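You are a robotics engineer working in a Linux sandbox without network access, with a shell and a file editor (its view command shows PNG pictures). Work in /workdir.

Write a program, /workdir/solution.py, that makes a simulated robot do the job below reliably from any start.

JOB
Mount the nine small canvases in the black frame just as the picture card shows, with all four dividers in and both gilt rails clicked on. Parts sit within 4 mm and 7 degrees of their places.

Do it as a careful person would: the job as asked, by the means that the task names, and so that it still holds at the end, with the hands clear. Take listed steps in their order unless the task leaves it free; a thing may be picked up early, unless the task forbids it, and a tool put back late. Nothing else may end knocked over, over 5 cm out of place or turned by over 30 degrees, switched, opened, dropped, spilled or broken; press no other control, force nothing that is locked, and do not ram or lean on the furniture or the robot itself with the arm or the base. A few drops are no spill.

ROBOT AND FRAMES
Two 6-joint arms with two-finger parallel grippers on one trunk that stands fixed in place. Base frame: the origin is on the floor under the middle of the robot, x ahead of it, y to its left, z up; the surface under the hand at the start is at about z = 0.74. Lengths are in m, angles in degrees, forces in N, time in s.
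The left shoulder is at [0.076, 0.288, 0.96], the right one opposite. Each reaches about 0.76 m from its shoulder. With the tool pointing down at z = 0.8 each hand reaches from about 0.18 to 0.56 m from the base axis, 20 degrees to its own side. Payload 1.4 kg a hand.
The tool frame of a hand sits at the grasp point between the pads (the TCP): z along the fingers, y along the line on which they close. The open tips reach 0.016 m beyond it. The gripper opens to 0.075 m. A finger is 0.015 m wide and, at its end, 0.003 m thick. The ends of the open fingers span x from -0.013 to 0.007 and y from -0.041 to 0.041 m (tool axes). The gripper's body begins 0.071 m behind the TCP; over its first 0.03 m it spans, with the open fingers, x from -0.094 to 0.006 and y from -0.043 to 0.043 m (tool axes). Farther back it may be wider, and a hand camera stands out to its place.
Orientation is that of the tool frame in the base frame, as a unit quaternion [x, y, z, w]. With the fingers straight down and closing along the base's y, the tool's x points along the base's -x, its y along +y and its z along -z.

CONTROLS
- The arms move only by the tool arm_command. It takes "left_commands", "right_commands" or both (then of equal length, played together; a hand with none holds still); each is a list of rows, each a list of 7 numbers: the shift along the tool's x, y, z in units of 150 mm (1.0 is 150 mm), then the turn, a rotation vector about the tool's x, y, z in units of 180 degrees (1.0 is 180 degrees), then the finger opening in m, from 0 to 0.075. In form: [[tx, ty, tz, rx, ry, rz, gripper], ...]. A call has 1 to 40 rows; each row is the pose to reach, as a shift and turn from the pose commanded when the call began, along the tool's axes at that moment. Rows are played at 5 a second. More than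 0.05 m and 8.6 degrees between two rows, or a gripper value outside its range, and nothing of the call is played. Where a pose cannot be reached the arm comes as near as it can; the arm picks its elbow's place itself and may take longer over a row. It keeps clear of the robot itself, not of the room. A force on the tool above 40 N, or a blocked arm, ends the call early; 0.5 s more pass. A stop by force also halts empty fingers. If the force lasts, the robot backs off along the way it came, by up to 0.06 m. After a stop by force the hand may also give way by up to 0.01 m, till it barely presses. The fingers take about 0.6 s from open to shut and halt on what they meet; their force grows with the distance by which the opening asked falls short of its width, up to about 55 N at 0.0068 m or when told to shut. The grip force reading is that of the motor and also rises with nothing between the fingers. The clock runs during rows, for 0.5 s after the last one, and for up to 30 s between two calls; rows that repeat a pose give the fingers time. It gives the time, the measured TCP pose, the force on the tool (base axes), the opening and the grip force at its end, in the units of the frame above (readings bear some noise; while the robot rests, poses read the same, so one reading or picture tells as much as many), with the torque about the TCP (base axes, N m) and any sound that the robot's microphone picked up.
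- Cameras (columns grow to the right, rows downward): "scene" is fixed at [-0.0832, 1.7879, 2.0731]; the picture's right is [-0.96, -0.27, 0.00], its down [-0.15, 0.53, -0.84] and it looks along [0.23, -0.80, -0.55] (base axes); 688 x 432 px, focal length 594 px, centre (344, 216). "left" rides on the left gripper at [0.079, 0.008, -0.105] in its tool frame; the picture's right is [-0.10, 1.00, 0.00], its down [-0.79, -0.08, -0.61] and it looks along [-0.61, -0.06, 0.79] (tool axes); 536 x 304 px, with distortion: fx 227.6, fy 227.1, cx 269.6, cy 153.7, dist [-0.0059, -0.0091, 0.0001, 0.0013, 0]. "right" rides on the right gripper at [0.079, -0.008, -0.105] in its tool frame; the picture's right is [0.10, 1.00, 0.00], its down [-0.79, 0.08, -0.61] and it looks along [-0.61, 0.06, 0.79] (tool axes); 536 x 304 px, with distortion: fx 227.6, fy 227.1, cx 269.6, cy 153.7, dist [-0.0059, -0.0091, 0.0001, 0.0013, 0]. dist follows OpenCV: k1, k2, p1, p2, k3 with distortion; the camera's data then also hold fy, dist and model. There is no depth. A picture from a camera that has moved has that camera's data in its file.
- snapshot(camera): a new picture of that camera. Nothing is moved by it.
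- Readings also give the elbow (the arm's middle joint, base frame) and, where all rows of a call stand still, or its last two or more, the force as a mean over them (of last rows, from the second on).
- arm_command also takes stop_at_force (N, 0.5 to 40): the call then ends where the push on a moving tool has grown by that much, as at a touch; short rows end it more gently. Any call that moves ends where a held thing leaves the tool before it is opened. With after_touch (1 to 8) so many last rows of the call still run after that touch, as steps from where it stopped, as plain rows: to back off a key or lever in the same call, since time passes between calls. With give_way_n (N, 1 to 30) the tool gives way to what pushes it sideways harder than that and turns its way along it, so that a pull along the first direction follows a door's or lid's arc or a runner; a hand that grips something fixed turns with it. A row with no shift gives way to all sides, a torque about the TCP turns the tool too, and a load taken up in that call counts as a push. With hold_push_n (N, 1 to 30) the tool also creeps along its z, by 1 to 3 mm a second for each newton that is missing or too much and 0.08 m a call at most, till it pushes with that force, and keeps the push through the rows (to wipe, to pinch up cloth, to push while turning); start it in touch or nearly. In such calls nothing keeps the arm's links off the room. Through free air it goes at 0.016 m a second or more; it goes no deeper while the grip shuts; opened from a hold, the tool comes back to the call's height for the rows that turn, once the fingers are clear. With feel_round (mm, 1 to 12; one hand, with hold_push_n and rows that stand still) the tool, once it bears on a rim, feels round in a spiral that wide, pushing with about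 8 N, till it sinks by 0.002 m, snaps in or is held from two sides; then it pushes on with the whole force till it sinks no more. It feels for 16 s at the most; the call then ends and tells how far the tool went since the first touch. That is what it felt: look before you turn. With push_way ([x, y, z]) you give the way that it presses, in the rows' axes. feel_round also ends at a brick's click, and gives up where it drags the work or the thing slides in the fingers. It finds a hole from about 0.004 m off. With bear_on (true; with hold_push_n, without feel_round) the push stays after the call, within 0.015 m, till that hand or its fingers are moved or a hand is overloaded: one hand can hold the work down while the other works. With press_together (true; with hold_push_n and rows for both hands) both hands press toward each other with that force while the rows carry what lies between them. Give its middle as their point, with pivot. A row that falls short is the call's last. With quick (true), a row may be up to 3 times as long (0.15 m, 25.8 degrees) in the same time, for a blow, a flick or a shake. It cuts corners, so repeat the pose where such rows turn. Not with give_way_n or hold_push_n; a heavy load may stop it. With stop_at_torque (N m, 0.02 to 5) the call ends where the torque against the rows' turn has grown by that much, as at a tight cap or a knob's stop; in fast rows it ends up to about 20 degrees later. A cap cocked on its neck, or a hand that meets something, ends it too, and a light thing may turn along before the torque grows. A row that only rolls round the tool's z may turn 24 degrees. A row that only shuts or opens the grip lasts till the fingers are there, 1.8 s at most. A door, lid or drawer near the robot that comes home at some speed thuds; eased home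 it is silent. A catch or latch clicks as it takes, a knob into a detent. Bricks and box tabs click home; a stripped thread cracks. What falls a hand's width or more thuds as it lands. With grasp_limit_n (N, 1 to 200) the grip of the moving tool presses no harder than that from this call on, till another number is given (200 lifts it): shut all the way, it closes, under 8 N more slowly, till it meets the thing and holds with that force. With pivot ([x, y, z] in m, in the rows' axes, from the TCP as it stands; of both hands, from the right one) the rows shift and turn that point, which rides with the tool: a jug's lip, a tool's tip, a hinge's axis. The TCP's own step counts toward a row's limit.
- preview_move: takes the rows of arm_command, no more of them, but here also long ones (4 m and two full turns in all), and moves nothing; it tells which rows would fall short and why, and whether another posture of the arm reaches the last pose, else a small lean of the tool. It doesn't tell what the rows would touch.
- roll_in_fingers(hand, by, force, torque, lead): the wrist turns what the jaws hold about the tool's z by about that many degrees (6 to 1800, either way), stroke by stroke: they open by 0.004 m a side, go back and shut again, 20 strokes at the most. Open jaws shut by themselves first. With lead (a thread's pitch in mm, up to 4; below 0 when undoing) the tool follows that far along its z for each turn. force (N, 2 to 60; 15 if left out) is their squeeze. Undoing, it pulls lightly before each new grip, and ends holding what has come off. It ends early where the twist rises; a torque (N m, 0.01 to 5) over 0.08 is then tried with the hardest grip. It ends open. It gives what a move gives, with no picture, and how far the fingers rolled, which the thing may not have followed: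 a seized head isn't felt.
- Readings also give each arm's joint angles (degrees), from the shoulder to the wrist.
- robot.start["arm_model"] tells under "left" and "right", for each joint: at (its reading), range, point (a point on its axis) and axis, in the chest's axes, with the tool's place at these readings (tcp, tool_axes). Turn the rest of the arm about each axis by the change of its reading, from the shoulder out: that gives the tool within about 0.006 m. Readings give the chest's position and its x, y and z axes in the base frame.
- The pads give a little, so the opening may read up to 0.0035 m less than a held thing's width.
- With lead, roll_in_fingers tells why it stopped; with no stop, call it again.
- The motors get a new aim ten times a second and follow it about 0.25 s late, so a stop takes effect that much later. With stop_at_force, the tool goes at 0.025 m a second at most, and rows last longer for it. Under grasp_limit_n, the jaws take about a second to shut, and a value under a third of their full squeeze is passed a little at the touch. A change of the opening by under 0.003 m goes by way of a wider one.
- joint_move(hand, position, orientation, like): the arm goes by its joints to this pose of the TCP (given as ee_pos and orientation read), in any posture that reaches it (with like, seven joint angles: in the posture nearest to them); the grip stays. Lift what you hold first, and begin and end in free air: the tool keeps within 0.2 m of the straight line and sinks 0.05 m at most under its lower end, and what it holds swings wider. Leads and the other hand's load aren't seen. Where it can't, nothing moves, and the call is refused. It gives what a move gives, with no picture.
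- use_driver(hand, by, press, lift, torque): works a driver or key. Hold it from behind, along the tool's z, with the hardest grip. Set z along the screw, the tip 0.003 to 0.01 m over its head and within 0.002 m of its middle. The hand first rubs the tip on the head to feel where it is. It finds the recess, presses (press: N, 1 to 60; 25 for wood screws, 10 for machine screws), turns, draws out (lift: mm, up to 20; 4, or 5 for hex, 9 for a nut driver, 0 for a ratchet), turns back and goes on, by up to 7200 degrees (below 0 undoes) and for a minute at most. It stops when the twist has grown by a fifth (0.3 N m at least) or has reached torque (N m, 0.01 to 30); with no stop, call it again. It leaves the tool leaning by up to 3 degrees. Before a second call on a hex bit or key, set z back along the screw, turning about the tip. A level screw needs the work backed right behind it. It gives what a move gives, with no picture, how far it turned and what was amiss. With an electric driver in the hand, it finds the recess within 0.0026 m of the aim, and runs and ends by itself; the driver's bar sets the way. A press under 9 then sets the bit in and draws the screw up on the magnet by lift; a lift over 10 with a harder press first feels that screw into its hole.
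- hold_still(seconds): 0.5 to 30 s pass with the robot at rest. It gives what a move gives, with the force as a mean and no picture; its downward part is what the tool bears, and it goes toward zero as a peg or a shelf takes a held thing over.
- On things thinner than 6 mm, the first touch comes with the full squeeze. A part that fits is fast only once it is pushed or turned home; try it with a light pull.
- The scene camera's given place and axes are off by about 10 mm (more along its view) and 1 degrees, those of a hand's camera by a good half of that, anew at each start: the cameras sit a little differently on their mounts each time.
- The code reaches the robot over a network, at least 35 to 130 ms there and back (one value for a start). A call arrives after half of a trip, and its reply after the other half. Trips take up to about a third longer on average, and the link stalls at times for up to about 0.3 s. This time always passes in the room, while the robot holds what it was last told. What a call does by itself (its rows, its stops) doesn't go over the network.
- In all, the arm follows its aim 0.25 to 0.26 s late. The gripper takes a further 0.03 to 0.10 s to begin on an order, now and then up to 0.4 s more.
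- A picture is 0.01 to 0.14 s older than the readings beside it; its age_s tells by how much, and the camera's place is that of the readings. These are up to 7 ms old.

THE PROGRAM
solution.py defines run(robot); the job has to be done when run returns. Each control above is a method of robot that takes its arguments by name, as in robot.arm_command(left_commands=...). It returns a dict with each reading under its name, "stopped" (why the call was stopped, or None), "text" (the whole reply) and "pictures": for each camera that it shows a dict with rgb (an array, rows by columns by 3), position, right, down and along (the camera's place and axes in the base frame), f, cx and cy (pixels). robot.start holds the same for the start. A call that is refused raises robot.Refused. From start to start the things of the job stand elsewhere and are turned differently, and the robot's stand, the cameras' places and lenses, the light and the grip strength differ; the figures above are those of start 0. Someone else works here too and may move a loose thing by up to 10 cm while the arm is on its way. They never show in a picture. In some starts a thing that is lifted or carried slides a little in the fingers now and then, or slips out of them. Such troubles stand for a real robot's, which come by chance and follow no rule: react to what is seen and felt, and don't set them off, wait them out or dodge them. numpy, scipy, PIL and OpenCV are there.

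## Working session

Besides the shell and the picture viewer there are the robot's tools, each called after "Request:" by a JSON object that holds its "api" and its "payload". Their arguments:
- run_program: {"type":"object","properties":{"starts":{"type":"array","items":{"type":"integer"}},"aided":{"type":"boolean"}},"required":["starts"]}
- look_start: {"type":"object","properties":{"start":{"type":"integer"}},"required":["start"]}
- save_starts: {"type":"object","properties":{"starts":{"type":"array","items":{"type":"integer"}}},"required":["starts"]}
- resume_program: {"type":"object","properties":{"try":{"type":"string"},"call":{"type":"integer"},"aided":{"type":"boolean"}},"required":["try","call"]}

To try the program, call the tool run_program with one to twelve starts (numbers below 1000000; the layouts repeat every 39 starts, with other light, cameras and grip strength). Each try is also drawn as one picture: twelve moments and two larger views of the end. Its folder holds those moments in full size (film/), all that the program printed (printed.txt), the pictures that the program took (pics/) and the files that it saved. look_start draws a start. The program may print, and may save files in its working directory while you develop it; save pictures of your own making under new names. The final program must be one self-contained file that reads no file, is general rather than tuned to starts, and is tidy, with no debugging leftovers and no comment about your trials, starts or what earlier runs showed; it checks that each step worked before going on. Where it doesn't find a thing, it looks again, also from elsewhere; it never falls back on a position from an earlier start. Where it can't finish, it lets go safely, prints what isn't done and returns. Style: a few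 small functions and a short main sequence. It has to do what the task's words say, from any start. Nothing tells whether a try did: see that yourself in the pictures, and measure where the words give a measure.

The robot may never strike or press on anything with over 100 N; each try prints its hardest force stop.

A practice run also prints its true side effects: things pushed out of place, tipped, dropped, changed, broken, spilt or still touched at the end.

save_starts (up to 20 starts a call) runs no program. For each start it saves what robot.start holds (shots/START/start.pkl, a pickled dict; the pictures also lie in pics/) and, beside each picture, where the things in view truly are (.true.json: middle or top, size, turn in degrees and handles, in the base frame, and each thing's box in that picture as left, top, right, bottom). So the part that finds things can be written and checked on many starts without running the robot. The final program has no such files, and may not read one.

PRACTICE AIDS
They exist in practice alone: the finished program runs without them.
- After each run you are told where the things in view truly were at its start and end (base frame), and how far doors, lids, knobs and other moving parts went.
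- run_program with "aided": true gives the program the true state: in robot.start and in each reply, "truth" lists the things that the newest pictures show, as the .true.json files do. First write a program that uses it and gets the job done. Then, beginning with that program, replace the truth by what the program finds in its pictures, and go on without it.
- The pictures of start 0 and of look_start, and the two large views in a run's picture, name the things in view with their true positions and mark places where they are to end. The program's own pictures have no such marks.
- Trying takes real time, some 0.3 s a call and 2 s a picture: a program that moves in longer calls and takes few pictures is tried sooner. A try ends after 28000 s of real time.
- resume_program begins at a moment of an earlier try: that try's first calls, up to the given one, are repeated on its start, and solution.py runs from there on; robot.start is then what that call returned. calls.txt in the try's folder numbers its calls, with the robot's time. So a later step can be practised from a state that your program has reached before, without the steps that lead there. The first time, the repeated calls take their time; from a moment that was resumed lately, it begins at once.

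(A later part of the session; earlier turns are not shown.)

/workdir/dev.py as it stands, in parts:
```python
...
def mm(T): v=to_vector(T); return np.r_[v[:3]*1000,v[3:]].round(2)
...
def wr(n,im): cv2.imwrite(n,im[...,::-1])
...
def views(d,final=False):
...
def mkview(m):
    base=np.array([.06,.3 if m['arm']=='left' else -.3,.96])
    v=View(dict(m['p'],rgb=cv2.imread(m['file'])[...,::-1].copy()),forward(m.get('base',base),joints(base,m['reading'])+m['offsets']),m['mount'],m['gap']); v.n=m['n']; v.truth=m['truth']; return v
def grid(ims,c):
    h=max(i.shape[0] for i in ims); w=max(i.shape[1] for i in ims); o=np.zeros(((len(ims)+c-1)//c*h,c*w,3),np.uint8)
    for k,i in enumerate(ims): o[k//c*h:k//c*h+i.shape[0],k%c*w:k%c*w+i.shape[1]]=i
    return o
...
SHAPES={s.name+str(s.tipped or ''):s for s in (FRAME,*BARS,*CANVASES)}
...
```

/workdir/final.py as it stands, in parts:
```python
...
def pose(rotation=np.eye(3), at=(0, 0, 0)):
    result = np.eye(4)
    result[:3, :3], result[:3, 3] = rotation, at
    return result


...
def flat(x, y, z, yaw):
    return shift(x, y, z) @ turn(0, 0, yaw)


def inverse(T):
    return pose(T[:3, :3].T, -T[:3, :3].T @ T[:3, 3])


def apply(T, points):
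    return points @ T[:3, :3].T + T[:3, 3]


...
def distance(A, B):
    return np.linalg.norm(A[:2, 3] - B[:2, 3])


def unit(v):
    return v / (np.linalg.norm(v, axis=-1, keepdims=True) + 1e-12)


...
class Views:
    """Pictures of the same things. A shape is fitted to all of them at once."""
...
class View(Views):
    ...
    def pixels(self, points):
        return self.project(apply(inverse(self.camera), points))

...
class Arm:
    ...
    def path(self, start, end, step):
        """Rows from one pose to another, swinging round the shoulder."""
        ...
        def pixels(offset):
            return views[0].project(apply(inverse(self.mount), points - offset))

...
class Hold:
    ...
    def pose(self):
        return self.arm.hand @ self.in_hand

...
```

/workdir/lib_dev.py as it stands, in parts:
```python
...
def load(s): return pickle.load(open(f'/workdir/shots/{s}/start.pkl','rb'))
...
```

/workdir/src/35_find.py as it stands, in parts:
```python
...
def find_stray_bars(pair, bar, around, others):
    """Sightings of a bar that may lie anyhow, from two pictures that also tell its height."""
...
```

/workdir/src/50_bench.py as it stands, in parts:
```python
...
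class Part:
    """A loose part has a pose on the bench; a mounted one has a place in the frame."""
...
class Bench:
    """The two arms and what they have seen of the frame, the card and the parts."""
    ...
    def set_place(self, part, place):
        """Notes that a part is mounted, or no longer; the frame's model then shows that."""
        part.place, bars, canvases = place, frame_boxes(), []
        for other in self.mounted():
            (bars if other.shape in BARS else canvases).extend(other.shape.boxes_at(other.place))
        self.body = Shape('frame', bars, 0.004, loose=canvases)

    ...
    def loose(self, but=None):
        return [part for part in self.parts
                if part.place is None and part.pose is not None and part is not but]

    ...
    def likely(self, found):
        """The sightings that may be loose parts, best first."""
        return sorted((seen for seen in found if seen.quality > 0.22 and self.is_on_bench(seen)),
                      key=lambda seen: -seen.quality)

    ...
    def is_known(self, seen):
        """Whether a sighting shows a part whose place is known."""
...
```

Request:
{"api": "run_program", "payload": {"starts": [1,5,20,24,27,31,33,37], "aided": true}}

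```text
start 1: the program ran to its end; ended at 532 s after 248 calls; force stops 0; side effects: none; picture: runs/045_start1/film.png
truly, at the start (base frame, m): floater frame middle [0.443, -0.124, 0.751], turned -90.0 degrees; short divider middle [0.437, 0.168, 0.757], turned -90.0 degrees; long divider middle [0.437, 0.124, 0.757], turned -90.0 degrees; short divider middle [0.437, 0.08, 0.757], turned -90.0 degrees; long divider middle [0.437, 0.036, 0.757], turned -90.0 degrees; moon canvas middle [0.631, -0.411, 0.751], turned -170.0 degrees; cloud canvas middle [0.539, -0.568, 0.751], turned -144.0 degrees; bird canvas middle [0.427, -0.568, 0.751], turned 170.0 degrees; mountain canvas middle [0.433, -0.475, 0.751], turned -107.0 degrees; sun canvas middle [0.449, -0.314, 0.751], turned 103.0 degrees; barn canvas middle [0.312, -0.461, 0.751], turned -3.0 degrees; lake canvas middle [0.267, -0.285, 0.751], turned 29.0 degrees; tree canvas middle [0.618, -0.235, 0.751], turned -18.0 degrees; field canvas middle [0.308, -0.384, 0.751], turned -3.0 degrees; gilt rail middle [0.384, 0.252, 0.747], turned -89.0 degrees; gilt rail middle [0.458, 0.341, 0.747], turned 64.0 degrees
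truly, at the end (base frame, m): floater frame middle [0.414, -0.114, 0.751], turned -89.0 degrees; short divider middle [0.436, 0.169, 0.757], turned -90.0 degrees; long divider middle [0.436, 0.125, 0.757], turned -90.0 degrees; short divider middle [0.434, 0.022, 0.757], turned -92.0 degrees; long divider middle [0.436, 0.038, 0.757], turned -91.0 degrees; moon canvas middle [0.631, -0.411, 0.751], turned -170.0 degrees; cloud canvas middle [0.539, -0.568, 0.751], turned -144.0 degrees; bird canvas middle [0.427, -0.568, 0.751], turned 170.0 degrees; mountain canvas middle [0.433, -0.475, 0.751], turned -107.0 degrees; sun canvas middle [0.449, -0.314, 0.751], turned 103.0 degrees; barn canvas middle [0.312, -0.461, 0.751], turned -3.0 degrees; lake canvas middle [0.267, -0.285, 0.751], turned 29.0 degrees; tree canvas middle [0.618, -0.235, 0.751], turned -18.0 degrees; field canvas middle [0.308, -0.384, 0.751], turned -3.0 degrees; gilt rail middle [0.384, 0.252, 0.747], turned -89.0 degrees; gilt rail middle [0.458, 0.341, 0.747], turned 64.0 degrees
A step is taken again: dropped for practice
Stopped: a grey divider is not found
Not mounted: grey divider, white divider, grey divider, white divider, moon canvas, cloud canvas, bird canvas, mountain canvas, sun canvas, barn canvas, lake canvas, tree canvas, field canvas, gilt rail, gilt rail. Rails clicked on: 0.

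start 5: the program ran to its end; ended at 928 s after 417 calls; force stops 0; side effects: none; picture: runs/045_start5/film.png
truly, at the start (base frame, m): floater frame middle [0.368, -0.053, 0.751], turned -91.0 degrees; short divider middle [0.407, 0.258, 0.757], turned -83.0 degrees; long divider middle [0.413, 0.214, 0.757], turned -83.0 degrees; short divider middle [0.418, 0.17, 0.757], turned -83.0 degrees; long divider middle [0.424, 0.127, 0.757], turned -83.0 degrees; moon canvas middle [0.403, -0.494, 0.751], turned 6.0 degrees; cloud canvas middle [0.219, -0.409, 0.751], turned -52.0 degrees; bird canvas middle [0.348, -0.412, 0.751], turned 106.0 degrees; mountain canvas middle [0.55, -0.194, 0.751], turned 1.0 degrees; sun canvas middle [0.55, -0.318, 0.751], turned 140.0 degrees; barn canvas middle [0.367, -0.317, 0.751], turned -26.0 degrees; lake canvas middle [0.676, -0.416, 0.751], turned 97.0 degrees; tree canvas middle [0.452, -0.27, 0.751], turned 78.0 degrees; field canvas middle [0.271, -0.322, 0.751], turned -40.0 degrees; gilt rail middle [0.335, 0.343, 0.747], turned -85.0 degrees; gilt rail middle [0.436, 0.447, 0.747], turned 101.0 degrees
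truly, at the end (base frame, m): floater frame middle [0.382, -0.056, 0.751], turned -92.0 degrees; short divider middle [0.412, 0.245, 0.757], turned 100.0 degrees; long divider middle [0.411, 0.211, 0.757], turned -82.0 degrees; short divider middle [0.384, -0.024, 0.751], turned -92.0 degrees; long divider middle [0.423, 0.125, 0.757], turned -82.0 degrees; moon canvas middle [0.403, -0.494, 0.751], turned 6.0 degrees; cloud canvas middle [0.219, -0.409, 0.751], turned -52.0 degrees; bird canvas middle [0.348, -0.412, 0.751], turned 106.0 degrees; mountain canvas middle [0.55, -0.194, 0.751], turned 1.0 degrees; sun canvas middle [0.55, -0.318, 0.751], turned 140.0 degrees; barn canvas middle [0.367, -0.317, 0.751], turned -26.0 degrees; lake canvas middle [0.676, -0.416, 0.751], turned 97.0 degrees; tree canvas middle [0.452, -0.27, 0.751], turned 78.0 degrees; field canvas middle [0.271, -0.322, 0.751], turned -40.0 degrees; gilt rail middle [0.335, 0.343, 0.747], turned -85.0 degrees; gilt rail middle [0.436, 0.447, 0.747], turned 101.0 degrees
A step is taken again: dropped for practice
A step is taken again: dropped for practice
Stopped: a grey divider is not found
Not mounted: grey divider, white divider, white divider, moon canvas, cloud canvas, bird canvas, mountain canvas, sun canvas, barn canvas, lake canvas, tree canvas, field canvas, gilt rail, gilt rail. Rails clicked on: 0.

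start 20: the program ran to its end; ended at 617 s after 284 calls; force stops 0; side effects: none; picture: runs/045_start20/film.png
truly, at the start (base frame, m): floater frame middle [0.477, -0.03, 0.751], turned -92.0 degrees; short divider middle [0.462, 0.265, 0.757], turned -91.0 degrees; long divider middle [0.461, 0.221, 0.757], turned -91.0 degrees; short divider middle [0.46, 0.177, 0.757], turned -91.0 degrees; long divider middle [0.459, 0.133, 0.757], turned -91.0 degrees; moon canvas middle [0.315, -0.406, 0.751], turned -174.0 degrees; cloud canvas middle [0.629, -0.511, 0.751], turned 71.0 degrees; bird canvas middle [0.359, -0.482, 0.751], turned 102.0 degrees; mountain canvas middle [0.749, -0.341, 0.751], turned -86.0 degrees; sun canvas middle [0.448, -0.323, 0.751], turned -26.0 degrees; barn canvas middle [0.341, -0.231, 0.751], turned 174.0 degrees; lake canvas middle [0.534, -0.298, 0.751], turned 122.0 degrees; tree canvas middle [0.419, -0.206, 0.751], turned -30.0 degrees; field canvas middle [0.336, -0.321, 0.751], turned -5.0 degrees; gilt rail middle [0.381, 0.346, 0.747], turned -91.0 degrees; gilt rail middle [0.556, 0.46, 0.747], turned 79.0 degrees
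truly, at the end (base frame, m): floater frame middle [0.396, -0.03, 0.751], turned -91.0 degrees; short divider middle [0.461, 0.265, 0.757], turned -91.0 degrees; long divider middle [0.46, 0.221, 0.757], turned -91.0 degrees; short divider middle [0.397, 0.015, 0.761], turned 89.0 degrees; long divider middle [0.458, 0.133, 0.757], turned -91.0 degrees; moon canvas middle [0.315, -0.406, 0.751], turned -174.0 degrees; cloud canvas middle [0.629, -0.511, 0.751], turned 71.0 degrees; bird canvas middle [0.359, -0.482, 0.751], turned 102.0 degrees; mountain canvas middle [0.749, -0.341, 0.751], turned -86.0 degrees; sun canvas middle [0.448, -0.323, 0.751], turned -26.0 degrees; barn canvas middle [0.341, -0.231, 0.751], turned 174.0 degrees; lake canvas middle [0.534, -0.298, 0.751], turned 122.0 degrees; tree canvas middle [0.419, -0.206, 0.751], turned -30.0 degrees; field canvas middle [0.336, -0.321, 0.751], turned -5.0 degrees; gilt rail middle [0.381, 0.346, 0.747], turned -91.0 degrees; gilt rail middle [0.556, 0.46, 0.747], turned 79.0 degrees
A step is taken again: dropped for practice
A step is taken again: the fingers missed the tipped grey divider
A step is taken again: the fingers missed the tipped grey divider
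Stopped: a grey divider is not found
Not mounted: grey divider, white divider, grey divider, white divider, moon canvas, cloud canvas, bird canvas, mountain canvas, sun canvas, barn canvas, lake canvas, tree canvas, field canvas, gilt rail, gilt rail. Rails clicked on: 0.

start 24: the program ran to its end; ended at 676 s after 331 calls; force stops 0; side effects: none; picture: runs/045_start24/film.png
truly, at the start (base frame, m): floater frame middle [0.448, 0.006, 0.751], turned -80.0 degrees; short divider middle [0.477, 0.319, 0.757], turned -93.0 degrees; long divider middle [0.475, 0.275, 0.757], turned -93.0 degrees; short divider middle [0.472, 0.231, 0.757], turned -93.0 degrees; long divider middle [0.47, 0.187, 0.757], turned -93.0 degrees; moon canvas middle [0.304, -0.443, 0.751], turned 125.0 degrees; cloud canvas middle [0.429, -0.419, 0.751], turned 81.0 degrees; bird canvas middle [0.459, -0.222, 0.751], turned 37.0 degrees; mountain canvas middle [0.554, -0.432, 0.751], turned 15.0 degrees; sun canvas middle [0.374, -0.291, 0.751], turned -20.0 degrees; barn canvas middle [0.556, -0.257, 0.751], turned 170.0 degrees; lake canvas middle [0.671, -0.227, 0.751], turned 80.0 degrees; tree canvas middle [0.65, -0.334, 0.751], turned 171.0 degrees; field canvas middle [0.332, -0.197, 0.751], turned 45.0 degrees; gilt rail middle [0.483, 0.384, 0.747], turned -87.0 degrees; gilt rail middle [0.415, 0.464, 0.747], turned -114.0 degrees
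truly, at the end (base frame, m): floater frame middle [0.398, -0.011, 0.751], turned -79.0 degrees; short divider middle [0.489, 0.141, 0.745], turned 78.0 degrees; long divider middle [0.473, 0.275, 0.757], turned -92.0 degrees; short divider middle [0.393, 0.022, 0.751], turned -79.0 degrees; long divider middle [0.469, 0.187, 0.757], turned -92.0 degrees; moon canvas middle [0.304, -0.443, 0.751], turned 125.0 degrees; cloud canvas middle [0.429, -0.419, 0.751], turned 81.0 degrees; bird canvas middle [0.459, -0.222, 0.751], turned 37.0 degrees; mountain canvas middle [0.554, -0.432, 0.751], turned 15.0 degrees; sun canvas middle [0.374, -0.291, 0.751], turned -20.0 degrees; barn canvas middle [0.556, -0.257, 0.751], turned 170.0 degrees; lake canvas middle [0.671, -0.227, 0.751], turned 80.0 degrees; tree canvas middle [0.65, -0.334, 0.751], turned 171.0 degrees; field canvas middle [0.332, -0.197, 0.751], turned 45.0 degrees; gilt rail middle [0.483, 0.384, 0.747], turned -87.0 degrees; gilt rail middle [0.415, 0.464, 0.747], turned -114.0 degrees
A step is taken again: dropped for practice
A step is taken again: the grey divider is not in the fingers
A step is taken again: dropped for practice
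Stopped: a grey divider is not found
Not mounted: grey divider, white divider, white divider, moon canvas, cloud canvas, bird canvas, mountain canvas, sun canvas, barn canvas, lake canvas, tree canvas, field canvas, gilt rail, gilt rail. Rails clicked on: 0.

start 27: the program ran to its end; ended at 1077 s after 460 calls; force stops 0; side effects: none; picture: runs/045_start27/film.png
truly, at the start (base frame, m): floater frame middle [0.522, -0.029, 0.751], turned -87.0 degrees; short divider middle [0.496, 0.268, 0.757], turned -92.0 degrees; long divider middle [0.495, 0.224, 0.757], turned -92.0 degrees; short divider middle [0.494, 0.18, 0.757], turned -92.0 degrees; long divider middle [0.492, 0.136, 0.757], turned -92.0 degrees; moon canvas middle [0.43, -0.363, 0.751], turned 108.0 degrees; cloud canvas middle [0.656, -0.39, 0.751], turned 27.0 degrees; bird canvas middle [0.461, -0.255, 0.751], turned -147.0 degrees; mountain canvas middle [0.324, -0.063, 0.751], turned -97.0 degrees; sun canvas middle [0.371, -0.508, 0.751], turned -111.0 degrees; barn canvas middle [0.535, -0.375, 0.751], turned 141.0 degrees; lake canvas middle [0.321, -0.299, 0.751], turned -179.0 degrees; tree canvas middle [0.567, -0.25, 0.751], turned 30.0 degrees; field canvas middle [0.305, -0.174, 0.751], turned 62.0 degrees; gilt rail middle [0.463, 0.351, 0.747], turned -92.0 degrees; gilt rail middle [0.518, 0.457, 0.747], turned 101.0 degrees
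truly, at the end (base frame, m): floater frame middle [0.387, -0.042, 0.751], turned -90.0 degrees; short divider middle [0.504, 0.254, 0.757], turned 86.0 degrees; long divider middle [0.493, 0.225, 0.757], turned -91.0 degrees; short divider middle [0.388, -0.009, 0.751], turned -90.0 degrees; long divider middle [0.492, 0.137, 0.757], turned -91.0 degrees; moon canvas middle [0.43, -0.363, 0.751], turned 108.0 degrees; cloud canvas middle [0.656, -0.39, 0.751], turned 27.0 degrees; bird canvas middle [0.461, -0.255, 0.751], turned -147.0 degrees; mountain canvas middle [0.284, 0.137, 0.751], turned 3.0 degrees; sun canvas middle [0.371, -0.508, 0.751], turned -111.0 degrees; barn canvas middle [0.535, -0.375, 0.751], turned 141.0 degrees; lake canvas middle [0.321, -0.299, 0.751], turned -179.0 degrees; tree canvas middle [0.567, -0.25, 0.751], turned 30.0 degrees; field canvas middle [0.281, -0.458, 0.751], turned -87.0 degrees; gilt rail middle [0.463, 0.351, 0.747], turned -92.0 degrees; gilt rail middle [0.518, 0.457, 0.747], turned 101.0 degrees
A step is taken again: dropped for practice
A step is taken again: dropped for practice
A step is taken again: the fingers missed the tipped grey divider
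Stopped: a grey divider is not found
Not mounted: grey divider, white divider, white divider, moon canvas, cloud canvas, bird canvas, mountain canvas, sun canvas, barn canvas, lake canvas, tree canvas, field canvas, gilt rail, gilt rail. Rails clicked on: 0.

start 31: the program ran to its end; ended at 590 s after 265 calls; force stops 0; side effects: none; picture: runs/045_start31/film.png
truly, at the start (base frame, m): floater frame middle [0.484, 0.025, 0.751], turned -89.0 degrees; short divider middle [0.471, 0.326, 0.757], turned -90.0 degrees; long divider middle [0.471, 0.282, 0.757], turned -90.0 degrees; short divider middle [0.471, 0.238, 0.757], turned -90.0 degrees; long divider middle [0.472, 0.194, 0.757], turned -90.0 degrees; moon canvas middle [0.605, -0.191, 0.751], turned -1.0 degrees; cloud canvas middle [0.609, -0.44, 0.751], turned -150.0 degrees; bird canvas middle [0.468, -0.153, 0.751], turned 92.0 degrees; mountain canvas middle [0.619, -0.339, 0.751], turned 73.0 degrees; sun canvas middle [0.359, -0.157, 0.751], turned -132.0 degrees; barn canvas middle [0.329, -0.359, 0.751], turned -37.0 degrees; lake canvas middle [0.443, -0.317, 0.751], turned 168.0 degrees; tree canvas middle [0.533, -0.316, 0.751], turned 23.0 degrees; field canvas middle [0.346, -0.273, 0.751], turned 37.0 degrees; gilt rail middle [0.488, 0.37, 0.747], turned -90.0 degrees; gilt rail middle [0.484, 0.459, 0.747], turned 61.0 degrees
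truly, at the end (base frame, m): floater frame middle [0.385, 0.006, 0.751], turned -87.0 degrees; short divider middle [0.469, 0.326, 0.757], turned -90.0 degrees; long divider middle [0.47, 0.282, 0.757], turned -90.0 degrees; short divider middle [0.456, 0.151, 0.745], turned 91.0 degrees; long divider middle [0.47, 0.194, 0.757], turned -90.0 degrees; moon canvas middle [0.605, -0.191, 0.751], turned -1.0 degrees; cloud canvas middle [0.609, -0.44, 0.751], turned -150.0 degrees; bird canvas middle [0.468, -0.153, 0.751], turned 92.0 degrees; mountain canvas middle [0.619, -0.339, 0.751], turned 73.0 degrees; sun canvas middle [0.359, -0.157, 0.751], turned -132.0 degrees; barn canvas middle [0.329, -0.359, 0.751], turned -37.0 degrees; lake canvas middle [0.443, -0.317, 0.751], turned 168.0 degrees; tree canvas middle [0.533, -0.316, 0.751], turned 23.0 degrees; field canvas middle [0.346, -0.273, 0.751], turned 37.0 degrees; gilt rail middle [0.488, 0.37, 0.747], turned -90.0 degrees; gilt rail middle [0.484, 0.459, 0.747], turned 61.0 degrees
A step is taken again: dropped for practice
Stopped: a grey divider is not found
Not mounted: grey divider, white divider, grey divider, white divider, moon canvas, cloud canvas, bird canvas, mountain canvas, sun canvas, barn canvas, lake canvas, tree canvas, field canvas, gilt rail, gilt rail. Rails clicked on: 0.

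start 33: the program ran to its end; ended at 701 s after 318 calls; force stops 0; side effects: none; picture: runs/045_start33/film.png
truly, at the start (base frame, m): floater frame middle [0.462, 0.02, 0.751], turned -92.0 degrees; short divider middle [0.438, 0.316, 0.757], turned -90.0 degrees; long divider middle [0.438, 0.272, 0.757], turned -90.0 degrees; short divider middle [0.438, 0.228, 0.757], turned -90.0 degrees; long divider middle [0.438, 0.184, 0.757], turned -90.0 degrees; moon canvas middle [0.53, -0.25, 0.751], turned -65.0 degrees; cloud canvas middle [0.256, -0.316, 0.751], turned -106.0 degrees; bird canvas middle [0.397, -0.274, 0.751], turned -11.0 degrees; mountain canvas middle [0.455, -0.166, 0.751], turned 156.0 degrees; sun canvas middle [0.479, -0.386, 0.751], turned 59.0 degrees; barn canvas middle [0.366, -0.181, 0.751], turned 164.0 degrees; lake canvas middle [0.354, -0.404, 0.751], turned -66.0 degrees; tree canvas middle [0.569, -0.166, 0.751], turned -93.0 degrees; field canvas middle [0.686, -0.301, 0.751], turned 5.0 degrees; gilt rail middle [0.393, 0.371, 0.747], turned -86.0 degrees; gilt rail middle [0.502, 0.481, 0.747], turned 60.0 degrees
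truly, at the end (base frame, m): floater frame middle [0.389, 0.002, 0.751], turned -92.0 degrees; short divider middle [0.451, 0.305, 0.757], turned 87.0 degrees; long divider middle [0.436, 0.272, 0.757], turned -91.0 degrees; short divider middle [0.391, 0.035, 0.751], turned -92.0 degrees; long divider middle [0.436, 0.184, 0.757], turned -90.0 degrees; moon canvas middle [0.53, -0.25, 0.751], turned -65.0 degrees; bird canvas middle [0.397, -0.274, 0.751], turned -11.0 degrees; mountain canvas middle [0.455, -0.166, 0.751], turned 156.0 degrees; sun canvas middle [0.479, -0.386, 0.751], turned 59.0 degrees; barn canvas middle [0.366, -0.181, 0.751], turned 164.0 degrees; lake canvas middle [0.354, -0.404, 0.751], turned -66.0 degrees; tree canvas middle [0.569, -0.166, 0.751], turned -93.0 degrees; field canvas middle [0.686, -0.301, 0.751], turned 5.0 degrees; gilt rail middle [0.393, 0.371, 0.747], turned -86.0 degrees; gilt rail middle [0.502, 0.481, 0.747], turned 60.0 degrees; rimmed roller middle [0.41, -0.56, 0.767], turned -90.0 degrees
A step is taken again: dropped for practice
A step is taken again: dropped for practice
Stopped: a grey divider is not found
Not mounted: grey divider, white divider, white divider, moon canvas, cloud canvas, bird canvas, mountain canvas, sun canvas, barn canvas, lake canvas, tree canvas, field canvas, gilt rail, gilt rail. Rails clicked on: 0.

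start 37: the program ran to its end; ended at 840 s after 375 calls; force stops 0; side effects: none; picture: runs/045_start37/film.png
truly, at the start (base frame, m): floater frame middle [0.388, -0.085, 0.751], turned -90.0 degrees; short divider middle [0.363, 0.21, 0.757], turned -88.0 degrees; long divider middle [0.365, 0.166, 0.757], turned -88.0 degrees; short divider middle [0.366, 0.122, 0.757], turned -88.0 degrees; long divider middle [0.367, 0.078, 0.757], turned -88.0 degrees; moon canvas middle [0.468, -0.305, 0.751], turned -48.0 degrees; cloud canvas middle [0.205, -0.31, 0.751], turned 178.0 degrees; bird canvas middle [0.363, -0.313, 0.751], turned -152.0 degrees; mountain canvas middle [0.409, -0.403, 0.751], turned 3.0 degrees; sun canvas middle [0.57, -0.12, 0.751], turned -90.0 degrees; barn canvas middle [0.535, -0.447, 0.751], turned 165.0 degrees; lake canvas middle [0.205, -0.426, 0.751], turned -28.0 degrees; tree canvas middle [0.327, -0.488, 0.751], turned -30.0 degrees; field canvas middle [0.203, -0.128, 0.751], turned 156.0 degrees; gilt rail middle [0.374, 0.258, 0.747], turned -91.0 degrees; gilt rail middle [0.307, 0.34, 0.747], turned -107.0 degrees
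truly, at the end (base frame, m): floater frame middle [0.386, -0.113, 0.751], turned -90.0 degrees; short divider middle [0.476, 0.048, 0.745], turned 90.0 degrees; long divider middle [0.364, 0.166, 0.757], turned -88.0 degrees; short divider middle [0.386, -0.081, 0.751], turned -90.0 degrees; long divider middle [0.367, 0.079, 0.757], turned -88.0 degrees; moon canvas middle [0.468, -0.305, 0.751], turned -48.0 degrees; cloud canvas middle [0.205, -0.31, 0.751], turned 178.0 degrees; bird canvas middle [0.363, -0.313, 0.751], turned -152.0 degrees; mountain canvas middle [0.409, -0.403, 0.751], turned 3.0 degrees; sun canvas middle [0.57, -0.12, 0.751], turned -90.0 degrees; barn canvas middle [0.535, -0.447, 0.751], turned 165.0 degrees; lake canvas middle [0.205, -0.426, 0.751], turned -28.0 degrees; tree canvas middle [0.327, -0.488, 0.751], turned -30.0 degrees; field canvas middle [0.203, -0.128, 0.751], turned 156.0 degrees; gilt rail middle [0.374, 0.258, 0.747], turned -91.0 degrees; gilt rail middle [0.307, 0.34, 0.747], turned -107.0 degrees
A step is taken again: dropped for practice
A step is taken again: dropped for practice
Stopped: a grey divider is not found
Not mounted: grey divider, white divider, white divider, moon canvas, cloud canvas, bird canvas, mountain canvas, sun canvas, barn canvas, lake canvas, tree canvas, field canvas, gilt rail, gilt rail. Rails clicked on: 0.
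```

```bash
cd /workdir; grep -h -A1 DROP runs/045_*/log.txt | grep peek | cut -c1-66; for s in 1 31; do echo == $s; grep -E "DROP|found|PLAN|TROUBLE|loose|WRONG|gap 0|roll|TEXT" runs/045_start$s/log.txt | sed -n '/DROP/,$p' | cut -c1-150 | head -14; done
cat > t59.py <<'E'
exec(open('dev.py').read())
import sys
say=lambda *a:0
NM={SHORT:'short divider',LONG:'long divider',RAIL:'gilt rail'}
def pairs(d):
    out=[]
    if os.path.exists(d+'/pairs.pkl'):
        with open(d+'/pairs.pkl','rb') as f:
            while True:
                try: out.append(pickle.load(f))
                except EOFError: break
    return out
def cases(pat):
    for d in sorted(sum([glob.glob('runs/'+a) for a in pat.split(',')],[])):
        V=views(d); log=open(d+'/log.txt').read(); P=pairs(d)
        for name,n,c in re.findall(r'DROP (\w+ \w+) .*\n\s+peek (\d+) \[(.*?)\]',log):
            n=int(n); c=np.array(c.split(),float)/1000; bar=SHAPES[name]
            p=next((p for p in P if n<p['n'][0]<n+8),None)
            if p is None: continue
            t=min((t for t in V[n]['truth'] if t['name']==NM[bar]),key=lambda t:np.linalg.norm(t['centre']-c))
            b=Bench.__new__(Bench); b.parts=[]; b.frame=p['frame']; b.left=type('A',(),dict(card=p['card'])); b.fixed=[]
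            for nm,po,pl in p['parts']: q=Part(SHAPES[nm]); q.pose,q.place=po,pl; b.parts.append(q)
            b.set_place(b.parts[0],b.parts[0].place)
            yield d,b,bar,t,p['T'],[mkview(V[k]) for k in p['n']]
if __name__=='__main__':
    ims=[]
    for d,b,bar,t,T,vs in cases(sys.argv[1]):
        c=np.array(t['centre'])
        others=[(b.body,b.frame)]+[(q.shape,q.pose) for q in b.loose() if distance(q.pose,T)<.2]
        t0=time.time(); f=sorted(find_stray_bars(Views(*vs),bar,T[:3,3],others),key=lambda s:-s.quality)
        X=flat(0,0,0,t['yaw'])[:3,0]
        print(d[5:],bar.name,'true',(c*1000).round(),'tilt',t['tilt'],'sides',[round(unit(v.camera[:3,3]-c)@X,2) for v in vs],'%.1fs'%(time.time()-t0))
        near=[s for s in f if abs(apply(inverse(s.pose),c)[0])<.008 and abs(s.pose[:3,0]@X)>.98][:1]
        for tag,s in [('best',s) for s in b.likely(f) if not b.is_known(s)][:1]+[('near',s) for s in near]: print('     ',tag,'%.2f'%s.quality,s.shape.tipped,(apply(inverse(s.pose),c)*1000-[0,0,500*s.shape.height]).round(),mm(s.pose).round(),b.is_known(s))
        for v in vs:
            im=v.picture['rgb'].copy(); cv2.circle(im,tuple(v.pixels(c).astype(int)),3,(255,0,0),1); ims.append(im)
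    wr('v/a.png',grid(ims[:16],4)); wr('v/b.png',grid(ims[16:32],4))
E
python3 t59.py '045_*'
```

```text
    peek 43 [434.  22. 757.] [752. 762.] tilt 0 gap 0.0 [1.1, 0.8,
    peek 41 [397.  16. 761.] [756. 766.] tilt 180 gap 0.0 [-1.5, 1
    peek 41 [439.  93. 761.] [756. 766.] tilt 0 gap 0.0 [0.1, 1.1,
    peek 65 [489. 141. 745.] [740. 750.] tilt 180 gap 0.0 [0.1, 0.
    peek 50 [384. -10. 760.] [748. 772.] tilt 39 gap 0.0 [0.2, 0.0
    peek 69 [504. 254. 757.] [752. 762.] tilt 180 gap 0.0 [-1.5, 0
    peek 47 [456. 151. 745.] [740. 750.] tilt 180 gap 0.0 [-0.4, 0
    peek 42 [390.  33. 751.] [746. 756.] tilt 0 gap 0.0 [-0.5, 0.4
    peek 60 [451. 305. 757.] [752. 762.] tilt 180 gap 0.0 [1.4, 0.
    peek 42 [388.  37. 745.] [740. 750.] tilt 0 gap 0.0 [-0.4, 0.4
    peek 73 [476.  48. 745.] [740. 750.] tilt 180 gap 0.0 [-0.3, -
    peek 40 [370. -19. 756.] [746. 766.] tilt 3 gap 0.0 [-0.1, 0.3
    peek 83 [412. 245. 757.] [752. 762.] tilt 180 gap 0.0 [-0.7, 0
== 1
DROP grey divider [436.  22. 795.  -0.   0. -89.]
    peek 43 [434.  22. 757.] [752. 762.] tilt 0 gap 0.0 [1.1, 0.8, 0.7]
  TROUBLE dropped for practice
  found white divider [440.44 124.98 746.81  -1.25   1.82  90.09] 0.88 askew
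  found grey divider [437.4  169.77 746.7   -0.52   1.07  90.13] 0.74 askew
  found white divider [441.15  37.42 747.49   0.     0.34  89.04] 0.63 
== 31
DROP grey divider [453. 178. 794.  -0.   0. -89.]
    peek 47 [456. 151. 745.] [740. 750.] tilt 180 gap 0.0 [-0.4, 0.8, 0.6]
  TROUBLE dropped for practice
  found white divider [466.75 289.11 748.05   0.01   0.5   90.05] 0.98 
  found grey divider [467.07 333.46 748.44   0.53  -0.04  90.09] 0.71 
  found white divider [468.51 199.11 747.95  -1.83   2.32  90.01] 0.76 
045_start1 grey divider true [434.  22. 757.] tilt 0 sides [np.float64(0.55), np.float64(-0.5)] 10.3s
      best 0.35 0 [-9. 10. 13.] [444.  31. 738.   0.   1.  88.] False
      near 0.30 0 [ 5. -4. -6.] [430.  17. 758.   4.   4.  91.] False
045_start20 grey divider true [397.  16. 761.] tilt 180 sides [np.float64(-0.57), np.float64(0.51)] 5.3s
      best 0.63 -1 [ 5. -1.  2.] [396.  11. 752.   0.  -0.  88.] False
      near 0.63 -1 [ 5. -1.  2.] [396.  11. 752.   0.  -0.  88.] False
045_start24 grey divider true [439.  93. 761.] tilt 0 sides [np.float64(0.32), np.float64(-0.65)] 6.5s
      best 0.87 0 [-1. -4.  2.] [435.  93. 754.  -1.   0.  97.] False
      near 0.87 0 [-1. -4.  2.] [435.  93. 754.  -1.   0.  97.] False
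045_start24 grey divider true [489. 141. 745.] tilt 180 sides [np.float64(-0.59), np.float64(0.52)] 8.9s
      best 0.43 0 [  84. -111.  -15.] [396.  37. 754.  -1.  -0. 101.] False
      near 0.00 0 [-0. 61.  2.] [548. 129. 738.  -0.   0.  79.] False
045_start27 grey divider true [384. -10. 760.] tilt 39 sides [np.float64(0.48), np.float64(-0.64)] 10.0s
      best 0.59 0 [-3.  5.  6.] [389.  -6. 749.   3.   0.  92.] False
      near 0.59 0 [-3.  5.  6.] [389.  -6. 749.   3.   0.  92.] False
045_start27 grey divider true [504. 254. 757.] tilt 180 sides [np.float64(-0.57), np.float64(0.56)] 8.4s
      near 0.00 0 [  5. -15. -17.] [489. 250. 770.   0.   2.  88.] False
045_start31 grey divider true [456. 151. 745.] tilt 180 sides [np.float64(-0.39), np.float64(0.62)] 11.5s
      near 0.00 0 [-6. -2.  2.] [454. 157. 738.   1.  -1.  91.] False
045_start33 grey divider true [390.  33. 751.] tilt 0 sides [np.float64(0.54), np.float64(-0.54)] 6.9s
      best 0.80 0 [ 5.  1. -1.] [391.  28. 747.  -0.   1.  89.] False
      near 0.80 0 [ 5.  1. -1.] [391.  28. 747.  -0.   1.  89.] False
045_start33 grey divider true [451. 305. 757.] tilt 180 sides [np.float64(-0.63), np.float64(0.49)] 11.4s
      near 0.00 0 [2. 1. 0.] [452. 303. 752.  -0.  -0.  88.] False
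045_start37 grey divider true [388.  37. 745.] tilt 0 sides [np.float64(0.5), np.float64(-0.49)] 12.2s
      best 0.83 0 [-7. -3. -0.] [385.  44. 740.   1.  -1.  91.] False
      near 0.83 0 [-7. -3. -0.] [385.  44. 740.   1.  -1.  91.] False
045_start37 grey divider true [476.  48. 745.] tilt 180 sides [np.float64(-0.63), np.float64(0.33)] 9.6s
      best 0.29 -1 [ 84. -34. -29.] [441. -35. 771.  -2.   2.  90.] False
      near -0.05 1 [  7.  81. -19.] [557.  40. 757.   4.  -4.  90.] False
045_start5 grey divider true [370. -19. 756.] tilt 3 sides [np.float64(0.52), np.float64(-0.5)] 3.7s
      best 0.90 0 [ 4. -1. -1.] [369. -23. 752.  -2.  -2.  89.] False
      near 0.90 0 [ 4. -1. -1.] [369. -23. 752.  -2.  -2.  89.] False
045_start5 grey divider true [412. 245. 757.] tilt 180 sides [np.float64(-0.58), np.float64(0.48)] 12.9s
      near 0.00 0 [ 0. -0.  3.] [412. 245. 749.   0.  -1. 100.] False
```

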